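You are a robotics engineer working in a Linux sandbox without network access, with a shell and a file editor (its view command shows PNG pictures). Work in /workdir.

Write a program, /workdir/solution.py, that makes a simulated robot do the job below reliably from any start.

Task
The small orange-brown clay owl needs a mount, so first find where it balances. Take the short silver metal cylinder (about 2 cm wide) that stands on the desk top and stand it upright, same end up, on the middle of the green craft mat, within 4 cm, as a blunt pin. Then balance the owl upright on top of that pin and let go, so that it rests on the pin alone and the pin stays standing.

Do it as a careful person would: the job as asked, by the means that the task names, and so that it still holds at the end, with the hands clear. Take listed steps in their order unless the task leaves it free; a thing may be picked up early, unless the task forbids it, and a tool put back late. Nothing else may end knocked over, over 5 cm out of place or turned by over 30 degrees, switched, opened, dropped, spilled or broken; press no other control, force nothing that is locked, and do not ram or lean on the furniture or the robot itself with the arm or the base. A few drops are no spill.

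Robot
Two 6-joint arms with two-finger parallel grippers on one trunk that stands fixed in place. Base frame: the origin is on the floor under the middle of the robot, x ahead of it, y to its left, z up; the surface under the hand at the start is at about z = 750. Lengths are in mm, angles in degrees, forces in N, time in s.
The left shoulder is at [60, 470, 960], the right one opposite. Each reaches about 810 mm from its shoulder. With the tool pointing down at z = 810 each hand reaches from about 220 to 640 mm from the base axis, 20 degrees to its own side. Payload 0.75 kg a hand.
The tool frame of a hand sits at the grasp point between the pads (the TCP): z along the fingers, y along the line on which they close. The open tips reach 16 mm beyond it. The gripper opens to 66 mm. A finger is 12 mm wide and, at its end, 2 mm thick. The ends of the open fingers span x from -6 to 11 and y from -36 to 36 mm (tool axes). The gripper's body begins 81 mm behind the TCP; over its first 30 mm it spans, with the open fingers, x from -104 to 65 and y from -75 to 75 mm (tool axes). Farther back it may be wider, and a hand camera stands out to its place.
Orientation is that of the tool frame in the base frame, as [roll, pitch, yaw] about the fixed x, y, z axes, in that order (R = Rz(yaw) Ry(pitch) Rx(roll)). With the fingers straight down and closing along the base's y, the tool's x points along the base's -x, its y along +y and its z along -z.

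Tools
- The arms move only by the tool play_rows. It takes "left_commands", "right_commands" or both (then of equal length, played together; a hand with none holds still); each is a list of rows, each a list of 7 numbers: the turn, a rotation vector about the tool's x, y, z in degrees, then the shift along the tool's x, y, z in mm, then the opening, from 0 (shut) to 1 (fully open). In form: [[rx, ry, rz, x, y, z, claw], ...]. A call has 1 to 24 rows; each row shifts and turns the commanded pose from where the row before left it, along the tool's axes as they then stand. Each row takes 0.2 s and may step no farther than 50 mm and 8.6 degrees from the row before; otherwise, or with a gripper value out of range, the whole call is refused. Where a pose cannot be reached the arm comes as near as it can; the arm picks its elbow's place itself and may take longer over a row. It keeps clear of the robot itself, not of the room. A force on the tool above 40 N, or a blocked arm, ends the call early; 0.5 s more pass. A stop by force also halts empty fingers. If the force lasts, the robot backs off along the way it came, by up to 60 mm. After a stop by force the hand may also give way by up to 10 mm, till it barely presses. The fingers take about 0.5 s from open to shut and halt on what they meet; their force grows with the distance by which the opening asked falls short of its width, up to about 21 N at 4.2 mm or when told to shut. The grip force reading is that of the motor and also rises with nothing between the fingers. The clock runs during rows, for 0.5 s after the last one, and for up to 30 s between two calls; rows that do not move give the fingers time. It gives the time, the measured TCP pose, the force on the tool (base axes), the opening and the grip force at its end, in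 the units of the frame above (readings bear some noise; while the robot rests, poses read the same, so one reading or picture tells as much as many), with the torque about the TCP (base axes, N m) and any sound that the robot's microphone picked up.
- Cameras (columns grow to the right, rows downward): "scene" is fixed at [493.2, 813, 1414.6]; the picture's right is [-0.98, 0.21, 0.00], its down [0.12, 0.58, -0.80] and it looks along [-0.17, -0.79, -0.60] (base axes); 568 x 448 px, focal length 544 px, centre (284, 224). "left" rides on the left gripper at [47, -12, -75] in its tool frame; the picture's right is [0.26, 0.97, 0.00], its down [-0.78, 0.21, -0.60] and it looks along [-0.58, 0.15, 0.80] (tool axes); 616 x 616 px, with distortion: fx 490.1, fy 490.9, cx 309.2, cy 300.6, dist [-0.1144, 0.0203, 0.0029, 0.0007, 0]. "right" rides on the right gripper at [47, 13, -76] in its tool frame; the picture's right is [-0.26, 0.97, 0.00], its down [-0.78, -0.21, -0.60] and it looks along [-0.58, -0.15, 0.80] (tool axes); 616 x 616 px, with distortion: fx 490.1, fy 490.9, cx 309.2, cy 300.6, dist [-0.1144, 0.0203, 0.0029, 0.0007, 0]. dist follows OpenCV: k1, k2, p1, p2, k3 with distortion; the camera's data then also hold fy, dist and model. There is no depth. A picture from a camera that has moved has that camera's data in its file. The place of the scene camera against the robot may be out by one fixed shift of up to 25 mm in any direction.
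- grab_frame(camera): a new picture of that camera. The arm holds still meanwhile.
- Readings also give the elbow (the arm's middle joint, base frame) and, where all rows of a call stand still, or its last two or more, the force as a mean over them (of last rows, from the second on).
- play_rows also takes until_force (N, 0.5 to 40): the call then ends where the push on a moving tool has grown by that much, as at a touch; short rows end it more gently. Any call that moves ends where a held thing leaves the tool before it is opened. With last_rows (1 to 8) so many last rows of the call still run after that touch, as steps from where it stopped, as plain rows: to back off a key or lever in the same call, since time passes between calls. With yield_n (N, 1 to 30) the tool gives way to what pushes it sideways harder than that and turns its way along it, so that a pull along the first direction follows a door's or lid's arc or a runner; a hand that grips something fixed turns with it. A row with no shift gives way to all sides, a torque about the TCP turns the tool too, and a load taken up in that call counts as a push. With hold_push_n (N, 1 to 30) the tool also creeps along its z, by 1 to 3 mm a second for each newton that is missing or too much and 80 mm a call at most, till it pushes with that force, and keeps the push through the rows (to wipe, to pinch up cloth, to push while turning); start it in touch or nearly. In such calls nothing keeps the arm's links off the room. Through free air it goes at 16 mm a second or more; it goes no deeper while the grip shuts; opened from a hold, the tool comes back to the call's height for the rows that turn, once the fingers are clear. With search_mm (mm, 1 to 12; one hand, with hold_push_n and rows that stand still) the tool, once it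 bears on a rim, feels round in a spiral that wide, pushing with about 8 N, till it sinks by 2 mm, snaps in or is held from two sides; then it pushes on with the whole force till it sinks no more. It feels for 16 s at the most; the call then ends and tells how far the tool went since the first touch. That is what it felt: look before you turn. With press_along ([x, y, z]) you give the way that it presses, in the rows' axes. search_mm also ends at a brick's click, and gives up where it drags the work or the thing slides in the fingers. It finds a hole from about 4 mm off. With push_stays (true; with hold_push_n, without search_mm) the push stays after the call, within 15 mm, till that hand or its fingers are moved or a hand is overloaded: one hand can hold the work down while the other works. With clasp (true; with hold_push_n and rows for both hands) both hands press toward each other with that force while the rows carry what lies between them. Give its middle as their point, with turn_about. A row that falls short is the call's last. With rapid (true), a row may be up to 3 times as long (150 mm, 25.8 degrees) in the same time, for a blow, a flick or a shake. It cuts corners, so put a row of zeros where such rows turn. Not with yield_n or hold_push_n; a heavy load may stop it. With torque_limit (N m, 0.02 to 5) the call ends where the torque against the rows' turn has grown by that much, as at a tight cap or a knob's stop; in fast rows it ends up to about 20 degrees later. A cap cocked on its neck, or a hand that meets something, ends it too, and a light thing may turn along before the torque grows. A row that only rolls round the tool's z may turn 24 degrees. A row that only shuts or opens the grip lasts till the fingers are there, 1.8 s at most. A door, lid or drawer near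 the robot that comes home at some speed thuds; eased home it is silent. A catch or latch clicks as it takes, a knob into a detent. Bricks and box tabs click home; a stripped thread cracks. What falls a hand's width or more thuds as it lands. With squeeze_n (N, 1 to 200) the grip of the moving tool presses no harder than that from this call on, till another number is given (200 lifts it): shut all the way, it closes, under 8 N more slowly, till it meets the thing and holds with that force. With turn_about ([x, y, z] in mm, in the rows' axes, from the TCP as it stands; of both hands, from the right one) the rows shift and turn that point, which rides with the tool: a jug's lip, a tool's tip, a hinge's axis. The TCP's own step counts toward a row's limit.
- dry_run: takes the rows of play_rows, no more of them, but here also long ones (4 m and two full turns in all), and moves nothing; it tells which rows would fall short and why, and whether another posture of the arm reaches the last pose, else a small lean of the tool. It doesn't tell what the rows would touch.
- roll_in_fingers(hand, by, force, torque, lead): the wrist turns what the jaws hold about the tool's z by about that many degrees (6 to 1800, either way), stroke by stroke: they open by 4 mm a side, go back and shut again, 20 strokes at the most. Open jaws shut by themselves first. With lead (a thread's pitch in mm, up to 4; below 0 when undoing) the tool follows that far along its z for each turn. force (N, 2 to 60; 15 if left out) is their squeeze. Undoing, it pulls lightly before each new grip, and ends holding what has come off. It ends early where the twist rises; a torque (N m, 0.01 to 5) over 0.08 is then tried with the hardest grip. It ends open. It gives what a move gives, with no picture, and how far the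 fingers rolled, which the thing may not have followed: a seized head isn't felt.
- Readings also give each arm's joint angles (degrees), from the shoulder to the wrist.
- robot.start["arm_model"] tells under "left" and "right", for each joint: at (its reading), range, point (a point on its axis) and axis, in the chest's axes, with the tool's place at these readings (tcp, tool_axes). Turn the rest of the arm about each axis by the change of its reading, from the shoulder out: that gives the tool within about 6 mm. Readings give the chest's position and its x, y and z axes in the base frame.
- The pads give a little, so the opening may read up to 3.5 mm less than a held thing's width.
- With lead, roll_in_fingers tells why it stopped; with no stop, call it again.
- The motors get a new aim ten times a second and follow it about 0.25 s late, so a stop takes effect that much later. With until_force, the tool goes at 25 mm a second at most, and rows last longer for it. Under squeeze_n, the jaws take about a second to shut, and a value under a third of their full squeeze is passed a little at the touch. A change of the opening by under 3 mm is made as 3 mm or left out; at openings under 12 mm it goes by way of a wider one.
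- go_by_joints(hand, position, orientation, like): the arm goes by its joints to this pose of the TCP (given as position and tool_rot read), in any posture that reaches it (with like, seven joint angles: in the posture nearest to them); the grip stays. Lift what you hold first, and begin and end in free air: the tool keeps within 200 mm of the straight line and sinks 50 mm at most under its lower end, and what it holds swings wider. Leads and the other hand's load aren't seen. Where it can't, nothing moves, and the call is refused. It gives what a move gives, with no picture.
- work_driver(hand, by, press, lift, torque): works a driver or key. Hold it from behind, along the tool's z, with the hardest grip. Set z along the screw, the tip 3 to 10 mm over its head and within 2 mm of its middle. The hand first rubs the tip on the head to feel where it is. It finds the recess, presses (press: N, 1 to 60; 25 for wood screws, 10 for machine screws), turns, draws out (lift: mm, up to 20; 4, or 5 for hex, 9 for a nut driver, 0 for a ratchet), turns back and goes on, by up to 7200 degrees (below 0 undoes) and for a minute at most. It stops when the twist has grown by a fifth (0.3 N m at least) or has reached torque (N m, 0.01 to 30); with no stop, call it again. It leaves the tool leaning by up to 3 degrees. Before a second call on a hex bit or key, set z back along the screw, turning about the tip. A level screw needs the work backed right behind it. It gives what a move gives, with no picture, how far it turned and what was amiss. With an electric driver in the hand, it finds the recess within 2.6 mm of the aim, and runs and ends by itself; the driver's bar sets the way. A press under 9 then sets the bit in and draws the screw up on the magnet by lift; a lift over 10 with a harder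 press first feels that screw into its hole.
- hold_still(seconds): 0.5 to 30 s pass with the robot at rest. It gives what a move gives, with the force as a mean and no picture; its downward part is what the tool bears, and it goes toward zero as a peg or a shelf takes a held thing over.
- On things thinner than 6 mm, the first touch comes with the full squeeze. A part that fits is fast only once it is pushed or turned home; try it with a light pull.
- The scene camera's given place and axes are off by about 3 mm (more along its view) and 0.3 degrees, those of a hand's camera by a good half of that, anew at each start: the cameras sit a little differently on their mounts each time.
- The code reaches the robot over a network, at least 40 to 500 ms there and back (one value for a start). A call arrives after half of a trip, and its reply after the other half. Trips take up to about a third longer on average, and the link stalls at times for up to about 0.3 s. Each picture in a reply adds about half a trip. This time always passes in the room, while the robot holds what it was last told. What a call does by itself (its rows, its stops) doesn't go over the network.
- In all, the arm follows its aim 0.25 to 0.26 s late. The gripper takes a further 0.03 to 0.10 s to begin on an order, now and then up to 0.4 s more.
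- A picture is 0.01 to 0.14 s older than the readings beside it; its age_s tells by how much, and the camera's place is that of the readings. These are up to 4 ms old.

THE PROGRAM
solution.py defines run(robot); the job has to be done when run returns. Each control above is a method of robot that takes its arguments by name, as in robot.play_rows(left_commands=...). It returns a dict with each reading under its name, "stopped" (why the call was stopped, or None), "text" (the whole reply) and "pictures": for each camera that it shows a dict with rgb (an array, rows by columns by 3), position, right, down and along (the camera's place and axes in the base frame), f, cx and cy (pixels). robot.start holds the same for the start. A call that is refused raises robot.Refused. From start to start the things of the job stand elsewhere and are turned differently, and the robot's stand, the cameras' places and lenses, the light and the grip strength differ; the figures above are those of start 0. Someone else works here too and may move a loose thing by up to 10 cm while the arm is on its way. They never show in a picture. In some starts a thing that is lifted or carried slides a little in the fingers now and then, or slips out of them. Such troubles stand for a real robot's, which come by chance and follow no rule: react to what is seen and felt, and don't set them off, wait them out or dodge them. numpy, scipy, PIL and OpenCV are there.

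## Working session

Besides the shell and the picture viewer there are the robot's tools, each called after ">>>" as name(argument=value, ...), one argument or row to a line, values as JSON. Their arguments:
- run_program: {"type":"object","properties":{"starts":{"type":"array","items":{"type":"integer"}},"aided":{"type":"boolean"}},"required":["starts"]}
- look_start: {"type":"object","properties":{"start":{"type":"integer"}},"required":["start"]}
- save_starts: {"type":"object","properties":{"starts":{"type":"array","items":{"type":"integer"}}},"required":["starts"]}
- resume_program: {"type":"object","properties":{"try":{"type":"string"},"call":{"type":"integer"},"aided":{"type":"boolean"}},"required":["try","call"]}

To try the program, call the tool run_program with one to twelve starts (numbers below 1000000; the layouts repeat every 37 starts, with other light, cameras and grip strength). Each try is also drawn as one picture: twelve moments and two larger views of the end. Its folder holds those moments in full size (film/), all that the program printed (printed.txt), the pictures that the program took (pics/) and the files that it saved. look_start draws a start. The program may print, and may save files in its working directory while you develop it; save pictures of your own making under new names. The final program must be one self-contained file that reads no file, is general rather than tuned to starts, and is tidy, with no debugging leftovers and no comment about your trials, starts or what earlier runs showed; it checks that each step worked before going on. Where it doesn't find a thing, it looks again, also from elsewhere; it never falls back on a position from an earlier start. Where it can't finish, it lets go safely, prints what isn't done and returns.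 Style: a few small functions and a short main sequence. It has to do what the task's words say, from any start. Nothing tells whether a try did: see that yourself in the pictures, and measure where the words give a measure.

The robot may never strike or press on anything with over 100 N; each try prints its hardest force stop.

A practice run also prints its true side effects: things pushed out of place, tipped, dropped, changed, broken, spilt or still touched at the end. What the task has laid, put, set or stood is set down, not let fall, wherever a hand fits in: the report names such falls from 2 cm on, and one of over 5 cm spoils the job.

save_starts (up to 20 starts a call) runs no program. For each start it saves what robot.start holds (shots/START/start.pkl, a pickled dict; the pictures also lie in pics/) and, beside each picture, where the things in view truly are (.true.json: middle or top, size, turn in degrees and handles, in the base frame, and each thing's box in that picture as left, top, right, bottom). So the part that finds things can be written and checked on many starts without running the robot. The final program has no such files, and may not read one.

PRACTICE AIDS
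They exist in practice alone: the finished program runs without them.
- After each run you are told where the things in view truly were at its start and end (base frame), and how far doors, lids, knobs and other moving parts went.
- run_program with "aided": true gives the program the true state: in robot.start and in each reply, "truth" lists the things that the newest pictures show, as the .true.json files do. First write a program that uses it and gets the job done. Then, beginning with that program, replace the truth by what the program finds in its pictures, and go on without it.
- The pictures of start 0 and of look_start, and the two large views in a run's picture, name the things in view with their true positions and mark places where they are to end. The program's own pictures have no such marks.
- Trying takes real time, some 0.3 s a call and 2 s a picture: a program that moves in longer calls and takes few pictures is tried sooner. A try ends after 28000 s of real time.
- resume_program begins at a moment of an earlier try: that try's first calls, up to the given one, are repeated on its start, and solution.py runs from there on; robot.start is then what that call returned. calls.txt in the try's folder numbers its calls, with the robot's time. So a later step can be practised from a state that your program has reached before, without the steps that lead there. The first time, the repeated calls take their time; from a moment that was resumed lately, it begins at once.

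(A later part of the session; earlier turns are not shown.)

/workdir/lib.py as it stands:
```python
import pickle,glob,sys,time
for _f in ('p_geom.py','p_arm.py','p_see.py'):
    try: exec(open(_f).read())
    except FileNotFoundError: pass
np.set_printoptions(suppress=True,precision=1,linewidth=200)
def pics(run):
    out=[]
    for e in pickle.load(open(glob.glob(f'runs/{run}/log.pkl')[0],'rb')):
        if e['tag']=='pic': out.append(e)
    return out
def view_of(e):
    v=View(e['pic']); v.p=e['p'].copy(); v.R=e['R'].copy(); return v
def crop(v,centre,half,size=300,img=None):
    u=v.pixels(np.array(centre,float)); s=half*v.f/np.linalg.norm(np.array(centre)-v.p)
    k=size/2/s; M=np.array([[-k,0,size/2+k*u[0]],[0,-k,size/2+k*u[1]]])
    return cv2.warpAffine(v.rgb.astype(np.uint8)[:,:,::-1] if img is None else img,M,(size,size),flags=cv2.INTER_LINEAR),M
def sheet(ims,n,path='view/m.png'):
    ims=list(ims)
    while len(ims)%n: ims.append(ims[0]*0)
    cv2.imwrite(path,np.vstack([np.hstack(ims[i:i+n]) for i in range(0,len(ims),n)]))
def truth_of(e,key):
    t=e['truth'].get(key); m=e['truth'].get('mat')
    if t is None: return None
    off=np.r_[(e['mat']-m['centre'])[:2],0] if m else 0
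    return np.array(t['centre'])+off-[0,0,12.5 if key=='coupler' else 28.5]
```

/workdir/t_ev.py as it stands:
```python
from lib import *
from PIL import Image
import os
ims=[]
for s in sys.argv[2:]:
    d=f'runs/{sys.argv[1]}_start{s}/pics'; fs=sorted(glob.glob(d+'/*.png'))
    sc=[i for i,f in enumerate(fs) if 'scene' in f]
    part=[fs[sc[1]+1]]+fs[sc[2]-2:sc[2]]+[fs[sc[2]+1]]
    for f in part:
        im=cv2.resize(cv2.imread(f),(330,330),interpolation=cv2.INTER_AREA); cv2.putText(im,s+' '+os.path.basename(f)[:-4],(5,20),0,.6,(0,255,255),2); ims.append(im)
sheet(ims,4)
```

```bash
cd /workdir && cat solution.py | head -400
```

```text
"""Stand the metal cylinder on the middle of the craft mat and balance the clay owl on it.

The owl is solid and evenly built, so it balances over the middle of its foot. That point is found by fitting its
shape to the pictures. The mat's grid serves as a ruler for the hands' cameras. Lengths are in mm.
"""
from collections import namedtuple
from contextlib import suppress
from itertools import chain, product

import cv2
import numpy as np
from scipy.ndimage import map_coordinates
from scipy.optimize import least_squares
from scipy.spatial.transform import Rotation

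UP = np.array([0.0, 0.0, 1.0])
DESK_Z = 750.0
MAT_Z = 752.0
MAT_SIZE = np.array([370.0, 500.0])
CELL = 10.0                                   # pitch of the mat's printed grid

Kind = namedtuple("Kind", "name radius height grip widths")     # grip: the TCP, back and up from the foot
PIN = Kind("cylinder", 9.5, 25.0, (5.0, 23.0), (14, 23))
OWL = Kind("owl", 22.0, 64.0, (2.0, 23.0), (26, 45))
Thing = namedtuple("Thing", "kind foot axes")


class Trouble(Exception):
    """A step did not work."""


# ---------------------------------------------------------------- geometry

def turn(vector):
    """Rotation matrix of a rotation vector in radians."""
    return cv2.Rodrigues(np.array(vector, float))[0]


def rotvec(matrix):
    return Rotation.from_matrix(matrix).as_rotvec()


def about_z(degrees):
    return turn([0, 0, np.radians(degrees)])


def about_y(degrees):
    return turn([0, np.radians(degrees), 0])


def unit(vectors):
    return vectors / np.linalg.norm(vectors, axis=-1, keepdims=True)


def bearing(vector):
    return np.degrees(np.arctan2(vector[1], vector[0]))


def lean(thing):
    return np.degrees(np.arccos(min(thing.axes[2, 2], 1)))


def centre(thing):
    return thing.foot + 0.44 * thing.kind.height * thing.axes[:, 2]


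def best(fits):
    """Of tuples that begin with a score, the one with the highest."""
    return max(fits, key=lambda fit: fit[0], default=(0, None))


def tool_axes(heading, tilt):
    """Tool that points down, leaned by tilt toward heading, with level jaws."""
    return about_z(heading) @ about_y(180 - tilt)


# ---------------------------------------------------------------- pictures

class View:
    """A picture with its camera's place p and axes R (right, down, along)."""

    def __init__(self, picture):
        self.rgb = picture["rgb"].astype(np.float32)
        self.p = np.array(picture["position"], float)
        self.R = turn(rotvec(np.array([picture[k] for k in ("right", "down", "along")], float).T))
        self.f = picture["f"]
        self.K = np.array([[self.f, 0, picture["cx"]], [0, picture.get("fy", self.f), picture["cy"]], [0, 0, 1]])
        self.dist = np.array(picture.get("dist", np.zeros(5)), float)
        r, g, b = cv2.split(cv2.GaussianBlur(self.rgb, (0, 0), 1.0) + 4)
        green = (g > 1.3 * r) & (g > 0.97 * b) & (b > 1.08 * r) & (g > 22)
        self.mat = cv2.morphologyEx(green.astype(np.uint8), cv2.MORPH_CLOSE, np.ones((9, 9), np.uint8))
        self.desk = ((self.mat == 0) & (g > 35) & (r > 0.8 * g) & (r < 1.4 * g)).astype(np.uint8)

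    def rays(self, pixels):
        flat = cv2.undistortPoints(np.array(pixels, float).reshape(-1, 1, 2), self.K, self.dist).reshape(-1, 2)
        return np.c_[flat, np.ones(len(flat))] @ self.R.T

    def on_level(self, pixels, z):
        rays = self.rays(pixels)
        return self.p + rays * ((z - self.p[2]) / np.minimum(rays[:, 2:], -1e-3))

    def pixels(self, points):
        c = (points - self.p) @ self.R
        x, y = (np.clip(c[..., i] / np.maximum(c[..., 2], 1e-3), -1.3, 1.3) for i in (0, 1))
        k1, k2, p1, p2, k3 = self.dist
        r = x * x + y * y
        gain = 1 + r * (k1 + r * (k2 + r * k3))
        bent = np.stack([x * gain + 2 * p1 * x * y + p2 * (r + 2 * x * x),
                         y * gain + 2 * p2 * x * y + p1 * (r + 2 * y * y)], -1)
        return bent * self.K.diagonal()[:2] + self.K[:2, 2]

    def inside(self, pixels):
        return ((pixels > 2) & (pixels < np.array(self.rgb.shape[1::-1]) - 3)).all(-1)


def sample(image, pixels):
    return map_coordinates(image, [pixels[..., 1], pixels[..., 0]], order=1, output=float)


# ---------------------------------------------------------------- the mat as a ruler

def grid_lines(view):
    """Rays to points on the mat's white lines, and the normals of the planes through these lines."""
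    grey = cv2.GaussianBlur(view.rgb.mean(2), (0, 0), 1.3)
    gy, gx = np.gradient(grey)
    (gxy, gxx), gyy = np.gradient(gx), np.gradient(gy)[0]
    half = np.hypot((gxx - gyy) / 2, gxy)
    across, along = (gxx + gyy) / 2 - half, (gxx + gyy) / 2 + half
    angle = 0.5 * np.arctan2(-2 * gxy, gyy - gxx)
    normal = np.dstack([np.cos(angle), np.sin(angle)])
    offset = (gx * normal[..., 0] + gy * normal[..., 1]) / np.maximum(-across, 1e-6)
    ridge = (across < -0.012 * grey) & (abs(along) < -0.3 * across) & (abs(offset) < 0.55)
    y, x = np.nonzero(ridge & (cv2.erode(view.mat, np.ones((5, 5), np.uint8)) > 0))
    if len(x) < 200:
        return None
    y, x = y[::len(x) // 5000 + 1], x[::len(x) // 5000 + 1]
    pixels = np.c_[x, y] + offset[y, x, None] * normal[y, x]
    rays = view.rays(pixels)
    return unit(rays), unit(np.cross(rays, view.rays(pixels + normal[y, x, ::-1] * [1, -1])))


def slants(rays, normals, twist):
    """How far each bit of line is from lying at a fixed x, and at a fixed y."""
    R = turn(twist)
    return ((normals @ R.T)[:, :2] / np.sqrt(1 - (rays @ R.T)[:, :2] ** 2))[:, ::-1]


def fit_grid(view, yaws):
    """The camera's true axes in the grid's frame and its place up to whole cells, or None."""
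    lines = grid_lines(view)
    if lines is None:
        return None
    rays, normals = lines
    leans, few = np.radians([-6, -3, 0, 3, 6]), slice(None, None, len(rays) // 400 + 1)
    twist = min((rotvec(about_z(-yaw) @ turn([a, b, 0])) for a in leans for b in leans for yaw in yaws),
                key=lambda t: np.minimum(abs(slants(rays[few], normals[few], t)).min(1), 0.12).mean())
    off = abs(slants(rays, normals, twist))
    family, seen, height = off.argmin(1), rays @ turn(twist).T, max(view.p[2] - MAT_Z, 20)
    flat = seen[:, :2] / np.maximum(-seen[:, 2:], 1e-3)
    place = flat[np.arange(len(flat)), family]
    spacing = view.f * CELL / height / (1 + place ** 2)
    keep = (off.min(1) < 0.15) & (off.max(1) > 0.3) & (seen[:, 2] < -0.1) & (spacing > 5)
    rays, family, flat, place, spacing = (a[keep] for a in (rays, family, flat, place, spacing))
    if np.bincount(family, minlength=2).min() < 150:
        return None

    def misses(x, part):
        d = rays[part] @ turn(x[:3]).T
        at = x[3:5][family[part]] - x[5] * d[np.arange(len(d)), family[part]] / d[:, 2]
        return ((at / CELL + 0.5) % 1 - 0.5) * spacing[part]

    # Lock on to a well seen patch of the grid, then take in more and more of it.
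    steep = np.argsort((flat ** 2).sum(1))
    for seed in steep[[len(steep) // 8, len(steep) // 3, len(steep) // 25]]:
        away = np.linalg.norm(flat - flat[seed], axis=1) * height
        patch = away < max(35, np.sort(away)[100])
        heights = np.arange(max(0.93 * height - 14, 15), 1.07 * height + 14, height / 200)
        waves = np.exp(2j * np.pi * heights[:, None] * place[patch] / CELL)
        waves = np.stack([waves[:, family[patch] == i].sum(1) for i in (0, 1)], 1)
        peak = abs(waves).sum(1).argmax()
        x = np.r_[twist, -np.angle(waves[peak]) * CELL / 2 / np.pi, heights[peak]]
        for reach in away[patch].max() * np.array([1, 1.5, 2.2, 3.5, 6, 99]):
            x = least_squares(lambda x: np.r_[misses(x, away <= reach), 20 * (x[:3] - twist)], x,
                              loss="cauchy", f_scale=0.7, x_scale=[0.01] * 3 + [1] * 3, ftol=1e-4).x
        if (abs(misses(x, away >= 0)) < 0.7).mean() > 0.7:
            return turn(x[:3]) @ view.R, np.r_[x[3:5], MAT_Z + x[5]]
    return None


class Mat:
    """The craft mat: its middle and turn in the base frame. Its grid tells where a camera truly is."""

    def __init__(self, middle, yaw):
        self.middle, self.yaw, self.R = np.r_[middle[:2], MAT_Z], yaw, about_z(yaw)

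    def covers(self, point, margin=0):
        return (abs((point - self.middle) @ self.R)[..., :2] < MAT_SIZE / 2 + margin).all(-1)

    def under(self, point):
        """The place on the mat or the desk below this point."""
        return np.r_[point[:2], MAT_Z if self.covers(point) else DESK_Z]

    def edge_fit(self, view, axis, shift):
        """How well two opposite edges, shifted along their axis, lie between green and bare desk."""
        votes = 0.0
        for side in (-1, 1):
            edge = np.zeros((60, 3))
            edge[:, 1 - axis] = np.linspace(-0.48, 0.48, 60) * MAT_SIZE[1 - axis]
            edge[:, axis] = side * MAT_SIZE[axis] / 2 + shift
            inner, outer = (view.pixels(self.middle + (edge + side * out * np.eye(3)[axis]) @ self.R.T)
                            for out in (-4, 5))
            clear = view.inside(inner) & view.inside(outer) & (np.linalg.norm(inner - outer, axis=1) > 4)
            votes += (clear * sample(view.mat, inner) * sample(view.desk, outer)).sum()
        return votes

    def edge_shift(self, view):
        """By how much, in whole cells, the mat's edges lie elsewhere in this view."""
        shifts = CELL * np.arange(-6, 7)
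        votes = np.array([[self.edge_fit(view, axis, s) - abs(s) / 100 for s in shifts] for axis in (0, 1)])
        return np.r_[shifts[votes.argmax(1)] * (votes.max(1) > 10), 0] @ self.R.T

    def fix(self, view):
        """Put the view's camera where the grid and the edges say it is. Tells whether the grid was found."""
        fit = fit_grid(view, self.yaw + np.arange(-9, 10, 3))
        if fit is None:
            return False
        R, p = fit
        if view.mat.mean() < 0.12 and np.degrees(np.linalg.norm(rotvec(self.R @ R @ view.R.T))) > 2:
            return False                      # a sliver of the grid does not overrule what is known
        corner = self.middle - self.R @ np.r_[MAT_SIZE / 2, MAT_Z]
        p[:2] += CELL * np.round(((view.p - corner) @ self.R - p)[:2] / CELL)
        view.R, view.p = self.R @ R, corner + self.R @ p
        if view.p[2] > MAT_Z + 150:
            view.p = view.p - self.edge_shift(view)
        return True


def find_mat(views):
    """The mat, roughly: the rectangle of its size that holds most of the green and least of the bright, bare desk
    that borders on it; or None."""
    cells = np.dstack([*np.meshgrid(np.arange(0, 1100, 5), np.arange(-700, 700, 5)), np.full((280, 220), MAT_Z)])
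    votes = []
    for view in views:
        bright = view.rgb[..., 1] > 0.8 * cv2.mean(view.rgb, view.mat)[1]
        votes.append(np.float32(view.mat) - view.desk * bright * cv2.dilate(view.mat, np.ones((21, 21))))
    fits = []
    for yaw in range(-44, 46, 2):
        points = cells @ about_z(yaw).T
        green = sum(cv2.remap(vote, np.float32(view.pixels(points)), None, cv2.INTER_NEAREST)
                    for view, vote in zip(views, votes))
        green = cv2.blur(green, tuple(int(side / 5) for side in MAT_SIZE), borderType=cv2.BORDER_CONSTANT)
        fits.append((green.max(), Mat(points[green >= green.max() - 1e-4].mean(0), yaw)))
    share, mat = best(fits)
    return mat if share > 0.3 else None


# ---------------------------------------------------------------- arms

SHOULDER = {"left": np.array([60.0, 470.0, 960.0]), "right": np.array([60.0, -470.0, 960.0])}
UPPER_ARM, ELBOW_CRANK, FOREARM, HAND = 305.9, 11.23, 300.0, 199.7
FULL_OPENING = 66.0
SQUEEZE = 25


def forward(hand, q):
    """Place and axes of the tool at the joint angles q."""
    R = about_z(q[0])
    p = SHOULDER[hand] + UPPER_ARM * (R @ about_y(q[1] + ELBOW_CRANK))[:, 2]
    R = R @ about_y(q[1] + q[2])
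    p = p + FOREARM * R[:, 2]
    R = R @ about_z(q[3]) @ about_y(q[4]) @ about_z(q[5])
    return p + HAND * R[:, 2], R


def inverse(hand, p, R):
    """Joint angles, elbow up, that give this tool pose; None if it is too far."""
    d = p - HAND * R[:, 2] - SHOULDER[hand]
    span = np.linalg.norm(d)
    if not 50 < span < UPPER_ARM + FOREARM - 1:
        return None
    lift = np.arccos((UPPER_ARM ** 2 + span ** 2 - FOREARM ** 2) / (2 * UPPER_ARM * span))
    bend = np.arccos((span ** 2 - UPPER_ARM ** 2 - FOREARM ** 2) / (2 * UPPER_ARM * FOREARM))
    q = np.degrees([np.arctan2(d[1], d[0]), np.arccos(d[2] / span) - lift, bend]) + [0, -ELBOW_CRANK, ELBOW_CRANK]
    M = (about_z(q[0]) @ about_y(q[1] + q[2])).T @ R
    return np.r_[q, np.degrees([np.arctan2(M[1, 2], M[0, 2]), np.arccos(M[2, 2]), np.arctan2(M[2, 1], -M[2, 0])])]


def path(poses, step):
    """Tool poses along the straight ways from each of these poses to the next."""
    steps = []
    for (p0, R0), (p1, R1) in zip(poses, poses[1:]):
        twist = rotvec(R1 @ R0.T)
        n = int(max(np.linalg.norm(p1 - p0), 250 * np.linalg.norm(twist)) / step) + 1
        steps += [(p0 + (p1 - p0) * k, turn(twist * k) @ R0) for k in np.arange(1, n + 1) / n]
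    return steps


class Arm:
    """One arm. Poses are true ones: the joints' zero errors and their friction are allowed for here."""

    def __init__(self, robot, hand):
        self.robot, self.hand, self.reading = robot, hand, robot.start
        self.side = 1 if hand == "left" else -1
        self.command = self.read_pose()           # where the motors were last told to be
        self.opening, self.grasp = 1.0, None
        self.extra_lag = np.zeros((2, 6))         # learnt on the way, for rising and falling joint angles
        self.zero_errors, self.shift, self.fixes = np.zeros(6), np.zeros(3), []

    def read_pose(self):
        return (np.array(self.reading[self.hand + "_position"], float),
                Rotation.from_euler("xyz", self.reading[self.hand + "_tool_rot"], degrees=True).as_matrix())

    def joints(self):
        return inverse(self.hand, *self.read_pose())

    def joints_for(self, p, R):
        q = inverse(self.hand, p - self.shift, R)
        if q is None:
            raise Trouble(f"the {self.hand} hand does not reach there")
        return q - self.zero_errors

    def pose(self):
        p, R = forward(self.hand, self.joints() + self.zero_errors)
        return p + self.shift, R

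    def width(self):
        return self.reading[self.hand + "_width"]

    def lag(self, q):
        """Where friction and weight leave each joint against its command, when rising and when falling."""
        upper, fore, roll = np.sin(np.radians([q[1] + ELBOW_CRANK, q[1] + q[2], q[3]]))
        return self.extra_lag + [
            [-0.1, -0.42 + 0.64 * upper + 0.26 * fore, -0.6 + 0.7 * fore, -0.15 - 0.2 * roll, -0.2, -0.2],
            [0.1, 0.15 + 1.85 * upper + 1.55 * fore, 0.35 + 0.55 * fore, 0.15 - 0.2 * roll, 0.25, 0.2]]

    def call(self, control, **arguments):
        try:
            self.reading = getattr(self.robot, control)(**arguments)
        except self.robot.Refused as refusal:
            raise Trouble(f"the {self.hand} hand's move was refused: {refusal}")
        if self.reading["stopped"]:
            self.command = self.read_pose()
            if "left the tool" in self.reading["stopped"]:
                self.grasp = None
            raise Trouble(f"the {self.hand} hand was stopped: {self.reading['stopped']}")

    def swing(self, p, R):
        """Go to a pose by the joints, through free air."""
        q = self.joints_for(p, R)
        p, R = forward(self.hand, q)
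        self.call("go_by_joints", hand=self.hand, position=p.tolist(),
                  orientation=Rotation.from_matrix(R).as_euler("xyz", degrees=True).tolist(),
                  like=np.insert(q * ([-self.side, 1, 1, -self.side, 1, -self.side]), 2, 0).tolist())
        self.command = p, R

    def play(self, commands):
        """Send the motors through these poses, one row each."""
        for first in range(0, len(commands), 24):
            part = [self.command] + commands[first:first + 24]
            rows = {self.hand + "_commands": [
                np.r_[np.degrees(rotvec(R0.T @ R1)), (p1 - p0) @ R0, self.opening].tolist()
                for (p0, R0), (p1, R1) in zip(part, part[1:])]}
            if self.robot.dry_run(**rows).get(self.hand + " hand would fall short"):
                raise Trouble(f"the {self.hand} hand would fall short")
            self.call("play_rows", **rows)
            self.command = part[-1]

    def go(self, *poses, step=20):
        """Move along straight ways through these poses, by so many mm a row."""
        q, aim, commands = self.joints(), inverse(self.hand, *self.command), [self.command]
        way = np.full(6, -1)
        for pose in path((self.pose(),) + poses, step):
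            goal = self.joints_for(*pose)
            moves = abs(goal - q) > [0.03, 0.06, 0.06, 0.2, 0.1, 0.2]
            way[moves], q[moves] = (goal < q)[moves], goal[moves]
            aim[moves] = (goal - self.lag(goal)[way, np.arange(6)])[moves]
            commands += path([commands[-1], forward(self.hand, aim)], 36)
        self.play(commands[1:] + commands[-1:])
        miss, moved = self.joints() - q, np.nonzero(way >= 0)[0]
        self.extra_lag[way[moved], moved] += 0.4 * np.clip(miss[moved], -0.5, 0.5)

    def settle(self, p, R, within=2.0):
        """Go to a pose slowly, and again until the hand is there."""
        for _ in range(3):
            self.go((p, R), step=10)
            if np.linalg.norm(self.pose()[0] - p) < within:
                break

    def grip(self, width, **options):
        self.opening = float(np.clip(width / FULL_OPENING, 0, 1))
        self.call("play_rows", **{self.hand + "_commands": [[0] * 6 + [self.opening]] * 2}, **options)

    def look(self, mat):
        """A picture with the camera's true pose; where the grid shows, the arm is calibrated on it."""
        view = View(self.robot.grab_frame(camera=self.hand)["pictures"][self.hand])
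        p, R = self.read_pose()
        place, axes = (view.p - p) @ R, R.T @ view.R
        p, R = self.pose()
        view.p, view.R = p + R @ place, R @ axes
        if mat.fix(view):
```

View /workdir/view/m.png

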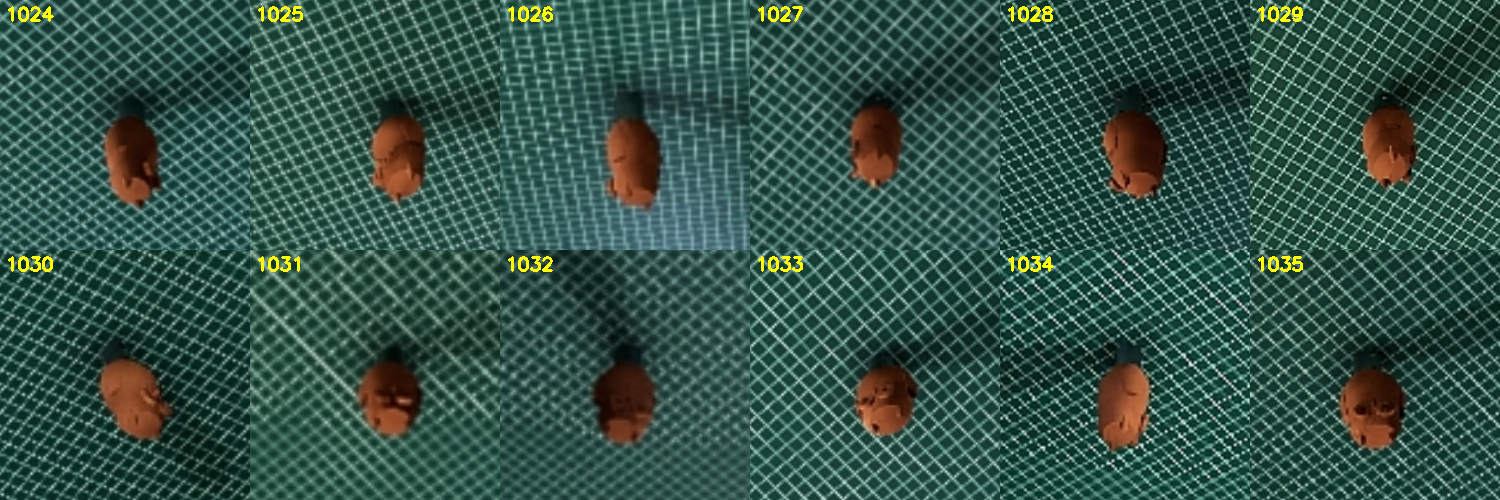

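```bash
cd /workdir && sed -n 400,919p solution.py; ls runs | grep '^042'; cat runs/042_start1030/printed.txt
```

```text
        if mat.fix(view):
            R = view.R @ axes.T
            self.calibrate(view.p - R @ place, R)
        return view

    def calibrate(self, p, R):
        def misses(errors):
            turns = [np.degrees(rotvec(seen @ forward(self.hand, q + errors)[1].T)) / 0.2 for q, seen in self.fixes]
            return np.r_[np.ravel(turns), errors / [0.6, 0.2, 0.2, 3, 3, 3]]

        self.fixes = self.fixes[-7:] + [(self.joints(), R)]
        self.zero_errors = least_squares(misses, self.zero_errors, loss="soft_l1").x
        self.shift = p - forward(self.hand, self.joints() + self.zero_errors)[0]


# ---------------------------------------------------------------- finding the owl

def circle(n):
    angles = 2 * np.pi * np.arange(n) / n
    return np.c_[np.cos(angles), np.sin(angles), np.zeros(n)]


def loft(*sections):
    """Corners of a convex body through level ellipses: x, y, z of the middle and the two half axes."""
    return np.vstack([circle(20) * [a, b, 0] + [x, y, z] for x, y, z, a, b in sections])


# The owl's shape about the middle of its foot: wing, eye and ear; belly and head.
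OWL_PAIRS = [loft((16.5, 1, 6, 1.9, 2.7), (16.1, 1, 19.8, 5.5, 8.5), (16.1, 1, 33.4, 3.7, 5.2)),
             loft(*[(7.4, -13.8, z, a, 1.2) for z, a in ((39.5, 2.5), (42.7, 5.8), (47.7, 5.8), (50.9, 2.5))]),
             loft((8.2, 0, 46, 5.5, 5.5), (10.7, 0, 63.9, 0.3, 0.3))]
OWL_PARTS = [loft((0, 0, 0, 13.2, 11.2), (0, 0, 12, 19.3, 16.4), (0, 0, 27.8, 18.3, 15.7), (0, 0, 36.5, 14.7, 12.4)),
             loft((0, 0, 36.5, 14.7, 12.4), (0, 0, 46.3, 16.3, 14), (0, 0, 55.9, 10.6, 9.6)),
             *OWL_PAIRS, *[part * [-1, 1, 1] for part in OWL_PAIRS]]
OWL_MIDDLE = 28 * UP
DIRECTIONS = circle(72)[:, :2].T
STANDING = np.array([50, 50, 1, 0.003, 0.003, 5])      # how far a thing may be from a guess, in mm and radians
LYING = np.array([50, 50, 2, 0.08, 5, 0.5])
HELD = np.array([5, 5, 12, 0.2, 0.2, 0.3])
SLIDING = np.array([2, 2, 20])


def clay_outlines(view):
    """The outlines of the clay-coloured patches: column, row, and a weight that is low beside dark things,
    since these may be fingers in front."""
    r, g, b = cv2.split(cv2.GaussianBlur(view.rgb, (0, 0), 0.8) + 4)
    cast = np.median(np.r_[(r / g)[view.desk > 0], 1.05])
    clay = ((r > 1.55 * cast * g) & (g - b > 0.08 * (r - b))).astype(np.uint8)
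    bulk = cv2.dilate(cv2.erode(clay, np.ones((11, 11))), np.ones((41, 41)))       # leaves out thin leads
    clay = cv2.morphologyEx(clay, cv2.MORPH_OPEN, np.ones((3, 3))) & bulk
    around = np.where(cv2.dilate(clay, np.ones((5, 5), np.uint8)), 0, np.maximum(r, g))
    weight = np.where(cv2.dilate((around > 60) | view.mat, np.ones((9, 9))), 1, 0.35)
    outlines = [c[:, 0] for c in cv2.findContours(clay, cv2.RETR_LIST, cv2.CHAIN_APPROX_NONE)[0] if len(c) > 40]
    return [np.c_[c, weight[c[:, 1], c[:, 0]] * view.inside(c)] for c in outlines]


def owl_reach(view, foot, R):
    """How far each part of an owl in this pose reaches in each direction of the picture."""
    return np.array([(view.pixels(foot + part @ R.T) @ DIRECTIONS).max(0) for part in OWL_PARTS])


def owl_gaps(view, outline, foot, R):
    """How far the outline's points lie outside an owl in this pose, in units of the error to be expected."""
    gaps = ((outline[:, :2] @ DIRECTIONS)[:, None] - owl_reach(view, foot, R)).max(2).min(1) + 0.5
    return gaps / (0.7 + 0.25 * view.f / np.linalg.norm(foot + OWL_MIDDLE - view.p))


def fit_owl(sights, foot, R, play):
    """Fit the owl to pairs of view and outline. Gives the share of its rim that the views show, and the owl."""
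    def pose(x):
        axes = R @ turn(x[3:])
        return foot + x[:3] + (R - axes) @ OWL_MIDDLE, axes

    def misses(x, scale):
        return np.concatenate([scale * np.arctan(owl_gaps(view, outline, *pose(x)) / scale) * outline[:, 2] / 2
                               for view, outline in thinned] + [x / play])

    thinned, x = [(view, outline[::len(outline) // 200 + 1]) for view, outline in sights], np.zeros(6)
    for scale in 12, 4, 1.2:
        x = least_squares(misses, x, args=[scale], x_scale=[1] * 3 + [0.05] * 3, ftol=1e-3).x
    shares = [(abs(owl_gaps(view, outline, *pose(x))) < 2).sum() / (2 * np.pi * owl_reach(view, *pose(x)).max(0).mean())
              for view, outline in sights]
    return np.mean(shares), Thing(OWL, *pose(x))


def find_owl(view, near, reach):
    """The owl that stands, or else lies, within reach of near and about as high, or None."""
    fits = []
    for tip, height, play in (0, 28, STANDING), (1, 15, LYING), (-1, 17, LYING):
        for outline in clay_outlines(view):
            middle = view.on_level(outline[:, :2].mean(0), near[2] + height)[0]
            size = np.sqrt(cv2.contourArea(np.float32(outline[:, :2]))) * np.linalg.norm(middle - view.p) / view.f
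            if 26 < size < 75 and np.linalg.norm((middle - near)[:2]) < reach + 15:
                for yaw in range(0, 360, 60):
                    R = about_z(yaw) @ turn([tip * np.pi / 2, 0, 0])
                    share, owl = fit_owl([(view, outline)], middle - R @ OWL_MIDDLE, R, play)
                    if abs(centre(owl)[2] - middle[2]) < 10 and abs(lean(owl) - 90 * abs(tip)) < 18:
                        fits.append((share - 0.1 * abs(tip), owl))
        if best(fits)[0] > 0.75 and not tip:
            break
    share, owl = best(fits)
    return owl if share > 0.5 else None


def track_owl(views, *guesses):
    """How well an owl that is held about as one of these guesses fits the views, and that owl."""
    sights = [(view, np.vstack(clay_outlines(view) + [np.zeros((0, 3))])) for view in views]
    return best(fit_owl([(view, outline[owl_gaps(view, outline, foot, R) < 15]) for view, outline in sights],
                        foot, R, HELD) for _, foot, R in guesses)


# ---------------------------------------------------------------- finding the cylinder

PIN_RINGS = np.array([2.8, 5.4, 8.3, 10.7])[:, None, None] * circle(24)    # either side of the bore's and the top's rim


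def pin_scores(view, colours, feet):
    """How much the top of a cylinder at each place looks right: an even grey ring round a dark bore."""
    pixels = view.pixels(feet[:, None, None] + PIN.height * UP + PIN_RINGS)
    seen = np.stack([sample(channel, pixels) for channel in colours], -1)
    face = np.median(seen[:, 1:3], axis=(1, 2))
    bore = np.clip(seen[:, 1, :, 0] - seen[:, 0, :, 0], -0.2, 0.5).mean(1)
    rim = np.minimum(np.linalg.norm(seen[:, 2] - seen[:, 3], axis=-1), 0.35).mean(1)
    uneven = np.linalg.norm(seen[:, 1:3] - face[:, None, None], axis=-1).mean((1, 2))
    tint = np.maximum(np.linalg.norm(face[:, 1:], axis=1) - 0.45, 0)
    return (bore + 2 * rim - 1.5 * uneven - tint) * view.inside(pixels).all((1, 2))


def find_pin(view, near, reach, play=STANDING):
    """The upright cylinder within reach of near, or None. Along the line of sight, it is as near as play allows."""
    def placed(feet):
        sights, off = (feet + PIN.height * UP - view.p) / play[:3], (feet - near) / play[:3]
        return feet - play[:3] * sights * ((sights * off).sum(1) / (sights ** 2).sum(1))[:, None]

    r, g, b = np.log(cv2.split(cv2.GaussianBlur(view.rgb, (0, 0), 0.7) + 10))
    colours = r, 2.5 * (r - g), 2.5 * (b - g)
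    steps = np.arange(-reach - 10.0, reach + 10)
    level = near + np.dstack([*np.meshgrid(steps, steps), np.zeros((len(steps),) * 2)])
    flat = cv2.remap(r, view.pixels(level + PIN.height * UP).astype(np.float32), None, cv2.INTER_LINEAR)
    flat = cv2.GaussianBlur(flat, (0, 0), 1.0)
    bore = np.min([np.roll(flat, step, (0, 1)) for step in np.int32(np.round(6.5 * circle(12)[:, :2]))], axis=0) - flat
    peaks = bore == cv2.dilate(bore, np.ones((9, 9)))
    feet = placed(level[peaks][np.argsort(-bore[peaks])[:40]])
    around, fits = np.array(list(product((-1, 0, 1), (-1, 0, 1), [0]))), []
    for foot in [near, *feet[np.argsort(-pin_scores(view, colours, feet))[:4]]]:
        for step in 1, 1, 1, 1, 1, 0.6, 0.6, 0.3, 0.3, 0.15, 0.15:
            tries = placed(foot + step * around)
            scores = pin_scores(view, colours, tries)
            foot = tries[scores.argmax()]
        fits.append((scores.max() + 0.2 * (np.linalg.norm(foot - near) < 4), foot))
    score, foot = best(fits)
    return Thing(PIN, foot, np.eye(3)) if score > 0.5 else None


# ---------------------------------------------------------------- planning

Route = namedtuple("Route", "arm approach carry")

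APPROACH = (90, 110), (65, 45), (28, 12), (0, 0)                # back and up from the grasp
RETREAT = (0, 60), (60, 110)
LIFT = 17.0                                   # things are carried low, so that a slip does no harm
HALT = 60.0                                   # the last stretch of a carry runs along the fingers
STAND_X = 182.0                               # front of the robot's own stand

# Grips on a lying owl: the heading from its axis, and the tilt before and after the swing.
RIGHTING = (180, 45, -42), (0, -37, 50), (0, -42, 45)
TURNING = [(flip, tilt, tilt) for flip in (0, 180) for tilt in (-25, 0, 25)]

# The held thing and then the hand, as balls in the tool frame: x, y, z and radius.
HAND_BALLS = np.array([[0, 0, 0, 21], [47, 0, -75, 32], [50, 0, -105, 25]]
                      + [[0, side * y, z, r] for side in (-1, 1)
                         for y, z, r in ((36, 8, 10), (48, -25, 14), (60, -60, 18), (60, -95, 20))], float)


def grasp_pose(kind, foot, heading, tilt, back=0, up=0):
    return foot + about_z(heading) @ [-kind.grip[0] - back, 0, kind.grip[1] + up], tool_axes(heading, tilt)


def strain(arm, poses, others=()):
    """How near these poses come to a joint's end, the wrist's dead point, the stand or other things."""
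    strains = []
    for p, R in poses:
        q = inverse(arm.hand, p - arm.shift, R)
        if q is None:
            return np.inf
        balls, radii = p + HAND_BALLS[:, :3] @ R.T, HAND_BALLS[:, 3]
        room = [(66 - q[1]) / 8, (q[2] - 32) / 12, (160 - abs(q[3])) / 40, (q[4] - 15) / 20, (120 - q[4]) / 15,
                (165 - abs(q[5])) / 30, ((balls[:, 0] - radii)[1:].min() - arm.shift[0] - STAND_X) / 15]
        for other in others:
            nearest = other.foot + np.clip(balls[:, 2:] - other.foot[2], 0, other.kind.height) * UP
            room.append((np.linalg.norm(balls - nearest, axis=1) - radii - other.kind.radius).min() / 18)
        if min(room) <= 0:
            return np.inf
        strains.append(np.sum(np.power(room, -2)))
    return (max(strains) + np.mean(strains)) / 2


def plan(arms, thing, goal, others, failures):
    """The easiest way for one arm to take a thing and bring it to the goal, or None."""
    kind, routes = thing.kind, []
    for arm, tilt in product(arms, (22, 31, 40)):
        starts, ends = [], []
        for heading in range(-180, 180, 10):
            poses = [grasp_pose(kind, thing.foot, heading, tilt, *step) for step in APPROACH]
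            angle = np.radians(heading - bearing(thing.axes[:, 0]))
            askew = (np.sin(2 * angle) ** 2 + np.cos(angle) ** 2) * (kind is OWL)       # least from wing to wing
            starts.append((strain(arm, poses, others) + askew + failures * np.random.rand(), heading, poses))
        for heading in bearing(goal - SHOULDER[arm.hand]) + np.array([-20, -10, 0, 10, 20]):
            poses = [grasp_pose(kind, goal, heading, tilt, *step) for step in ((0, 0), (0, 12), *RETREAT)]
            ends.append((strain(arm, poses, others if goal[2] == MAT_Z else ()), heading))
        for (cost0, heading0, approach), (cost1, heading1) in product(sorted(starts)[:4], sorted(ends)[:2]):
            for via in ([0, 0, 0], [70, 0, 0], [40, 70, 0], [40, -70, 0]) if cost0 + cost1 < np.inf else ():
                start = np.r_[thing.foot[:2], MAT_Z]
                carry = [grasp_pose(kind, start + shift, heading0, tilt, 0, LIFT) for shift in (0, via)]
                carry.append(grasp_pose(kind, np.r_[goal[:2], MAT_Z], heading1, tilt, HALT, LIFT))
                cost = cost0 + cost1 + strain(arm, path(carry, 35), others) + np.linalg.norm(via) / 200
                routes.append((cost + abs(heading0 - heading1) / 200, Route(arm, approach, carry)))
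    cost, route = min(routes, key=lambda option: option[0], default=(np.inf, None))
    return route if cost < 60 else None


def swings(arms, owl, pin, mat, grips):
    """Ways to take the lying owl by its middle and swing it about, easiest first, each with where it then would lie."""
    middle, ways = centre(owl), []
    shifts = [0 * UP] + [np.clip(mat.middle + [-140, y, 0] - middle, -90, 90) * [1, 1, 0] for y in (-160, 0, 160)]
    for arm, (flip, before, after) in product(arms, grips):
        heading = bearing(owl.axes[:, 2]) + flip
        R = tool_axes(heading, before)
        approach = [(middle + 7 * UP - back * R[:, 2], R) for back in (120, 70, 30, 0)]
        cost = strain(arm, approach, [pin])
        for spin, shift in product(range(-180, 181, 45), shifts) if cost < 60 else ():
            swing = [(middle + 26 * UP + k * shift, tool_axes(heading + k * spin, before + k * (after - before)))
                     for k in np.linspace(0, 1, 9)]
            axes = about_z(spin) @ owl.axes
            ways.append((cost + strain(arm, swing, [pin]) + abs(spin) / 100 + np.linalg.norm(shift) / 100,
                         Route(arm, approach, swing), Thing(OWL, middle + shift - axes @ OWL_MIDDLE, axes)))
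    return sorted((way for way in ways if way[0] < 60), key=lambda way: way[0])


def plan_righting(arms, owl, pin, mat):
    """A route that swings the lying owl onto its foot, or else one that lays it where this can be done."""
    for _, route, _ in swings(arms, owl, pin, mat, RIGHTING):
        return route
    for _, route, laid in swings(arms, owl, pin, mat, TURNING):
        if any(cost < 30 for cost, _, _ in swings(arms, laid, pin, mat, RIGHTING)):
            return route
    raise Trouble("no hand can stand the owl up")


# ---------------------------------------------------------------- handling

def ahead_of(arm):
    """The level direction in which the fingers lean."""
    return unit(np.cross(arm.pose()[1][:, 1], UP))


class Grasp:
    """How a thing sits in a hand, and a spot where it could be set down."""

    def __init__(self, arm, thing, spot):
        self.arm, self.kind, self.spot = arm, thing.kind, spot
        self.seat = self.first_seat = self.seat_of(thing)

    def seat_of(self, thing):
        p, R = self.arm.pose()
        return Thing(self.kind, (thing.foot - p) @ R, R.T @ thing.axes)

    def thing(self, seat=None, drop=0):
        (p, R), seat = self.arm.pose(), seat or self.seat
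        return Thing(self.kind, p + R @ seat.foot - drop * UP, R @ seat.axes)

    def pose(self, foot, upright=False):
        """The tool pose that brings the thing's foot to this place, and if asked takes the lean off it."""
        R = self.arm.pose()[1]
        R = turn(upright * np.cross(R @ self.seat.axes[:, 2], UP)) @ R
        return foot - R @ self.seat.foot, R

    def check(self, *views):
        """See how the thing sits now."""
        gripped = self.thing(self.first_seat)
        if self.kind is PIN:
            thing = find_pin(views[0], gripped.foot, 40, SLIDING)
        else:
            share, thing = track_owl(views, gripped, *[self.thing(drop=drop) for drop in (0, 9, 18)])
            thing = thing if share > 0.5 else None
        if thing is None:
            raise Trouble(f"the {self.kind.name} is not seen as it should sit in the hand")
        self.seat = self.seat_of(thing)
        if np.linalg.norm(centre(thing) - centre(gripped)) > 13 or abs(lean(thing) - lean(gripped)) > 18:
            raise Trouble(f"the {self.kind.name} has slid in the fingers")
        return thing


def pick_up(route, thing, mat):
    """Close in on the thing, looking on the way, and grip it."""
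    arm, kind, seen = route.arm, thing.kind, thing
    arm.swing(*route.approach[0])
    for (p, R), within in zip(route.approach[1:], (6, 4, 2)):
        seen = find(kind, arm.look(mat), mat.under(centre(seen)), 20)
        if seen is None or seen.axes[:, 2] @ thing.axes[:, 2] < 0.95:
            raise Trouble(f"the {kind.name} is not where it was")
        arm.settle(p + centre(seen) - centre(thing), R, within)
    arm.grip(0, squeeze_n=SQUEEZE)
    if not kind.widths[0] < arm.width() < kind.widths[1]:
        raise Trouble(f"the {kind.name} is not between the fingers")
    arm.grasp = Grasp(arm, seen, mat.under(seen.foot))


def carry(route, mat):
    """Lift the held thing and carry it along the route in short stages, each at the height that it then needs."""
    arm, grasp = route.arm, route.arm.grasp
    for p, R in route.carry[:1] + path(route.carry, 50):
        arm.go((p + (MAT_Z + LIFT - (p + R @ grasp.seat.foot)[2]) * UP, R), step=10)
        grasp.spot = mat.under(grasp.thing().foot)
        foot = grasp.check(arm.look(mat)).foot
        if foot[2] < MAT_Z + LIFT - 4:
            arm.go(grasp.pose(np.r_[foot[:2], MAT_Z + LIFT]), step=10)


def set_down(arm, spot):
    """Lower the held thing onto this spot and draw the hand away."""
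    grasp = arm.grasp
    spot = spot + 0.75 * grasp.kind.radius * np.sin(np.radians(lean(grasp.thing()))) * UP
    height = grasp.thing().foot[2] - spot[2]
    if height > 6:
        arm.go(grasp.pose(spot + height * UP), step=10)
        arm.settle(*grasp.pose(spot + 5 * UP))
    arm.go(grasp.pose(np.r_[grasp.thing().foot[:2], spot[2] - 1]), step=3)
    back_off(arm)


def back_off(arm):
    """Open the fingers and draw them up and back."""
    arm.grasp = None
    arm.grip(FULL_OPENING)
    p, R = arm.pose()
    arm.go(*[(p - back * ahead_of(arm) + up * UP, R) for back, up in RETREAT], step=12)


def park(arm):
    """Set down what the hand holds and take it out of the way."""
    if arm.grasp:
        set_down(arm, arm.grasp.spot)
    if arm.pose()[0][2] < MAT_Z + 120:
        back_off(arm)
    arm.swing(SHOULDER[arm.hand] + [190, -130 * arm.side, 120], tool_axes(-35 * arm.side, 0))


# ---------------------------------------------------------------- the steps of the job

MOST_ROUNDS, MOST_FAILURES = 30, 15

# Places to look from: ahead and aside of the mat's middle, and the hand's heading.
LOOKOUTS = (-235, 310, 88), (-200, 200, 95), (-170, 260, 55), (-200, 60, 100)


def find(kind, view, near, reach):
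    return (find_owl if kind is OWL else find_pin)(view, near, reach)


def overview(arms, mat, ahead, aside, heading):
    """The view from above of each hand that gets to this lookout."""
    views = []
    for arm in arms:
        with suppress(Trouble):
            arm.swing(mat.middle + [ahead, aside * arm.side, 248], tool_axes(-heading * arm.side, 0))
            views.append(arm.look(mat))
        park(arm)
    return views


def locate_mat(robot, arms):
    """The mat, once both hands have seen its grid and its edges where they are expected, and these two views."""
    def view_of(camera):
        return View(robot.grab_frame(camera=camera)["pictures"][camera])

    mat = find_mat([view_of("scene")]) or find_mat([view_of("left"), view_of("right")])
    for _ in range(3):
        views = overview(arms, mat, *LOOKOUTS[0]) if mat else []
        expected, mat = mat, find_mat(views) if views else None
        if mat and np.linalg.norm(mat.middle - expected.middle) < 20 and all(arm.fixes for arm in arms):
            return expected, views
    raise Trouble("the mat was not found")


def survey(arms, mat, first_views):
    """The pin and the owl, or None once the owl is on the pin. What is not found is looked for from other places."""
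    found = {}
    for views in chain([first_views], (overview(arms, mat, *lookout) for lookout in LOOKOUTS[1:])):
        raised = [owl for view in views if (owl := find_owl(view, mat.middle + PIN.height * UP, 30))]
        if len(raised) == 2 and lean(raised[0]) < 10 and np.linalg.norm(raised[0].foot - raised[1].foot) < 15:
            return None
        for kind in PIN, OWL:
            seen = [(view, find(kind, view, mat.middle - [150, 0, 1], 400)) for view in views]
            seen = [(-np.linalg.norm(thing.foot - view.p), thing) for view, thing in seen if thing]
            if seen:
                found[kind] = best(seen)[1]
        if len(found) == 2:
            return found[PIN], found[OWL]
    raise Trouble("no owl was found" if PIN in found else "no upright cylinder was found")


def stand_up(arms, owl, pin, mat):
    """Stand the fallen owl on its foot again, or lay it ready for that."""
    route = plan_righting(arms, owl, pin, mat)
    arm = route.arm
    pick_up(route, owl, mat)
    arm.go(*route.carry, step=10)
    arm.grasp.spot = mat.under(arm.grasp.thing().foot)
    set_down(arm, mat.under(arm.grasp.check(arm.look(mat)).foot))


def watch(arm, holder, mat):
    """Bring the free hand's camera down to where it sees the held owl and the pin from the side."""
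    ahead, ways = ahead_of(holder), []
    spot = mat.under(holder.grasp.thing().foot + ahead * HALT / 2)
    for angle, tilt, back in product((125, 110, 95, 80), (30, 38), (130, 155, 180)):
        way = [grasp_pose(OWL, spot, bearing(ahead) + angle * holder.side, tilt, back, up) for up in (130, 28)]
        ways.append((-abs(angle - 110) / 10 - back / 30 - strain(arm, way), way))
    high, low = best(ways)[1]
    arm.swing(*high)
    above = arm.look(mat)
    arm.go(low)
    return above, arm.look(mat)


def agree(arm, views, mat):
    """The grid's cells look alike: place the holding hand in the one that suits the other hand's views of the owl."""
    front, held, fits = arm.look(mat), arm.grasp.thing(), []
    place = front.p
    for cells, facing in product(product((0, -1, 1), (0, -1, 1), [0]), (0, 180)):
        shift = CELL * mat.R @ cells
        front.p = place + shift
        share, owl = track_owl([*views, front], Thing(OWL, held.foot + shift, held.axes @ about_z(facing)))
        fits.append((share - 0.02 * any(cells), shift, owl))
    _, shift, owl = best(fits)
    arm.shift = arm.shift + shift
    arm.grasp.seat = arm.grasp.seat_of(owl)


def mount(arm, watcher, pin, mat):
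    """Bring the held owl upright over the pin, lower it until it rests there, and let go."""
    grasp = arm.grasp
    agree(arm, watch(watcher, arm, mat), mat)
    for _ in range(14):
        side = watcher.look(mat)
        owl = grasp.check(side, arm.look(mat))
        top = pin.foot + PIN.height * UP
        aside, gap = np.linalg.norm((owl.foot - top)[:2]), (owl.foot - top)[2]
        if aside > 30:
            pin = find(PIN, side, mat.under(pin.foot), 20)
            if pin is None:
                raise Trouble("the cylinder is not where it was")
            top = pin.foot + PIN.height * UP
        clearance = np.clip(aside, 5, 13)
        if aside < 3 and lean(owl) < 4 and gap < 1.2:
            return back_off(arm)
        if aside < 2.5 and lean(owl) < 3 and gap < 7:
            arm.go(grasp.pose(top - 1 * UP), step=2)
        elif gap < clearance - 3:
            arm.go(grasp.pose(owl.foot + (clearance - gap) * UP), step=6)
        else:
            arm.go(grasp.pose(top + (clearance - 0.5) * UP, upright=lean(owl) > 2), step=8)
    raise Trouble("the owl could not be lined up with the cylinder")


def in_place(pin, mat):
    return np.linalg.norm(pin.foot - mat.middle) < 25


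def next_move(arms, pin, owl, mat, failures):
    """What to move next, where to, and by which route. If the direct way is barred, a thing goes part of the way."""
    placed = in_place(pin, mat)
    moves = [(owl, pin.foot + PIN.height * UP) if placed else (pin, mat.middle - [8, 0, 0])]
    for thing in [owl] if placed else [pin, owl]:
        moves.append((thing, mat.under(mat.middle + 130 * unit(thing.foot - mat.middle - [1, 0, 0]))))
    for thing, goal in moves:
        route = plan(arms, thing, goal, [pin if thing is owl else owl], failures)
        if route and np.linalg.norm(goal - thing.foot) > 20:
            return thing, goal, route
    raise Trouble(f"no hand can bring the {moves[0][0].kind.name} there")


def advance(arms, pin, owl, mat, failures):
    """Do the step that is due: stand a fallen owl up, put the pin on the mat, or put the owl on the pin."""
    if lean(owl) > 45:
        return stand_up(arms, owl, pin, mat)
    thing, goal, route = next_move(arms, pin, owl, mat, failures)
    pick_up(route, thing, mat)
    carry(route, mat)
    if goal[2] > MAT_Z:
        mount(route.arm, next(arm for arm in arms if arm is not route.arm), pin, mat)
    else:
        set_down(route.arm, goal)


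def run(robot):
    """Clear the hands away, see how things stand, do the step that is due; and again, till the owl is on the pin."""
    arms = [Arm(robot, hand) for hand in ("left", "right")]
    placed, failures = False, 0
    for _ in range(MOST_ROUNDS):
        try:
            for arm in arms:
                park(arm)
            mat, views = locate_mat(robot, arms)
            things = survey(arms, mat, views)
            if things is None:
                print("Done: the owl rests on the cylinder in the middle of the mat.")
                return
            placed = in_place(things[0], mat)
            advance(arms, *things, mat, failures)
        except Trouble as trouble:
            print("Trouble:", trouble)
            failures += 1
            if failures == MOST_FAILURES:
                break
    for arm in arms:
        with suppress(Trouble):
            park(arm)
    print("Not done: the owl is not on the cylinder" + ("." if placed else ", which is not on the middle of the mat."))
042_start1024
042_start1025
042_start1026
042_start1027
042_start1028
042_start1029
042_start1030
042_start1031
042_start1032
042_start1033
042_start1034
042_start1035
Trouble: the cylinder is not between the fingers
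Done: the owl rests on the cylinder in the middle of the mat.
```

```bash
cd /workdir && python3 t_ev.py 042 1025 1026 1029 1030; ls runs/042_start1030/pics | head -30; head -50 runs/042_start1030/calls.txt | cut -c1-220; cat runs/04[012]_start*/printed.txt | sort | uniq -c
```

```text
000_left.json
000_left.png
000_right.json
000_right.png
000_scene.json
000_scene.png
003_scene.json
003_scene.png
005_left.json
005_left.png
009_right.json
009_right.png
013_left.json
013_left.png
016_left.json
016_left.png
020_left.json
020_left.png
031_scene.json
031_scene.png
033_left.json
033_left.png
037_right.json
037_right.png
041_left.json
041_left.png
044_left.json
044_left.png
048_left.json
048_left.png
1 1.5 s go_by_joints
2 3.4 s go_by_joints
3 3.6 s grab_frame
4 5.7 s go_by_joints
5 6.0 s grab_frame
6 7.9 s go_by_joints
7 9.5 s go_by_joints
8 9.8 s grab_frame
9 11.6 s go_by_joints
10 15.7 s go_by_joints
11 15.9 s grab_frame
12 16.4 s dry_run
13 19.0 s play_rows
14 19.3 s grab_frame
15 19.7 s dry_run
16 21.7 s play_rows
17 21.9 s grab_frame
18 22.4 s dry_run
19 24.2 s play_rows
20 25.8 s play_rows
21 27.7 s play_rows
22 28.0 s dry_run
23 31.6 s play_rows
24 34.4 s go_by_joints
25 35.3 s go_by_joints
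26 35.6 s grab_frame
27 37.5 s go_by_joints
28 37.8 s grab_frame
29 39.7 s go_by_joints
30 41.4 s go_by_joints
31 41.6 s grab_frame
32 43.5 s go_by_joints
33 47.4 s go_by_joints
34 47.7 s grab_frame
35 48.2 s dry_run
36 50.8 s play_rows
37 51.0 s grab_frame
38 51.5 s dry_run
39 53.5 s play_rows
40 53.8 s grab_frame
41 54.2 s dry_run
42 55.8 s play_rows
43 57.4 s play_rows
44 57.8 s dry_run
45 59.1 s play_rows
46 59.4 s grab_frame
47 59.9 s dry_run
48 61.0 s play_rows
49 61.3 s grab_frame
50 61.7 s dry_run
     36 Done: the owl rests on the cylinder in the middle of the mat.
      1 Trouble: the cylinder is not between the fingers
     10 Trouble: the cylinder is not where it was
      1 Trouble: the left hand was stopped: stopped in row 8 (left hand): the held thing left the tool; the commanded pose is now the measured one
      4 Trouble: the owl has slid in the fingers
      4 Trouble: the owl is not where it was
```

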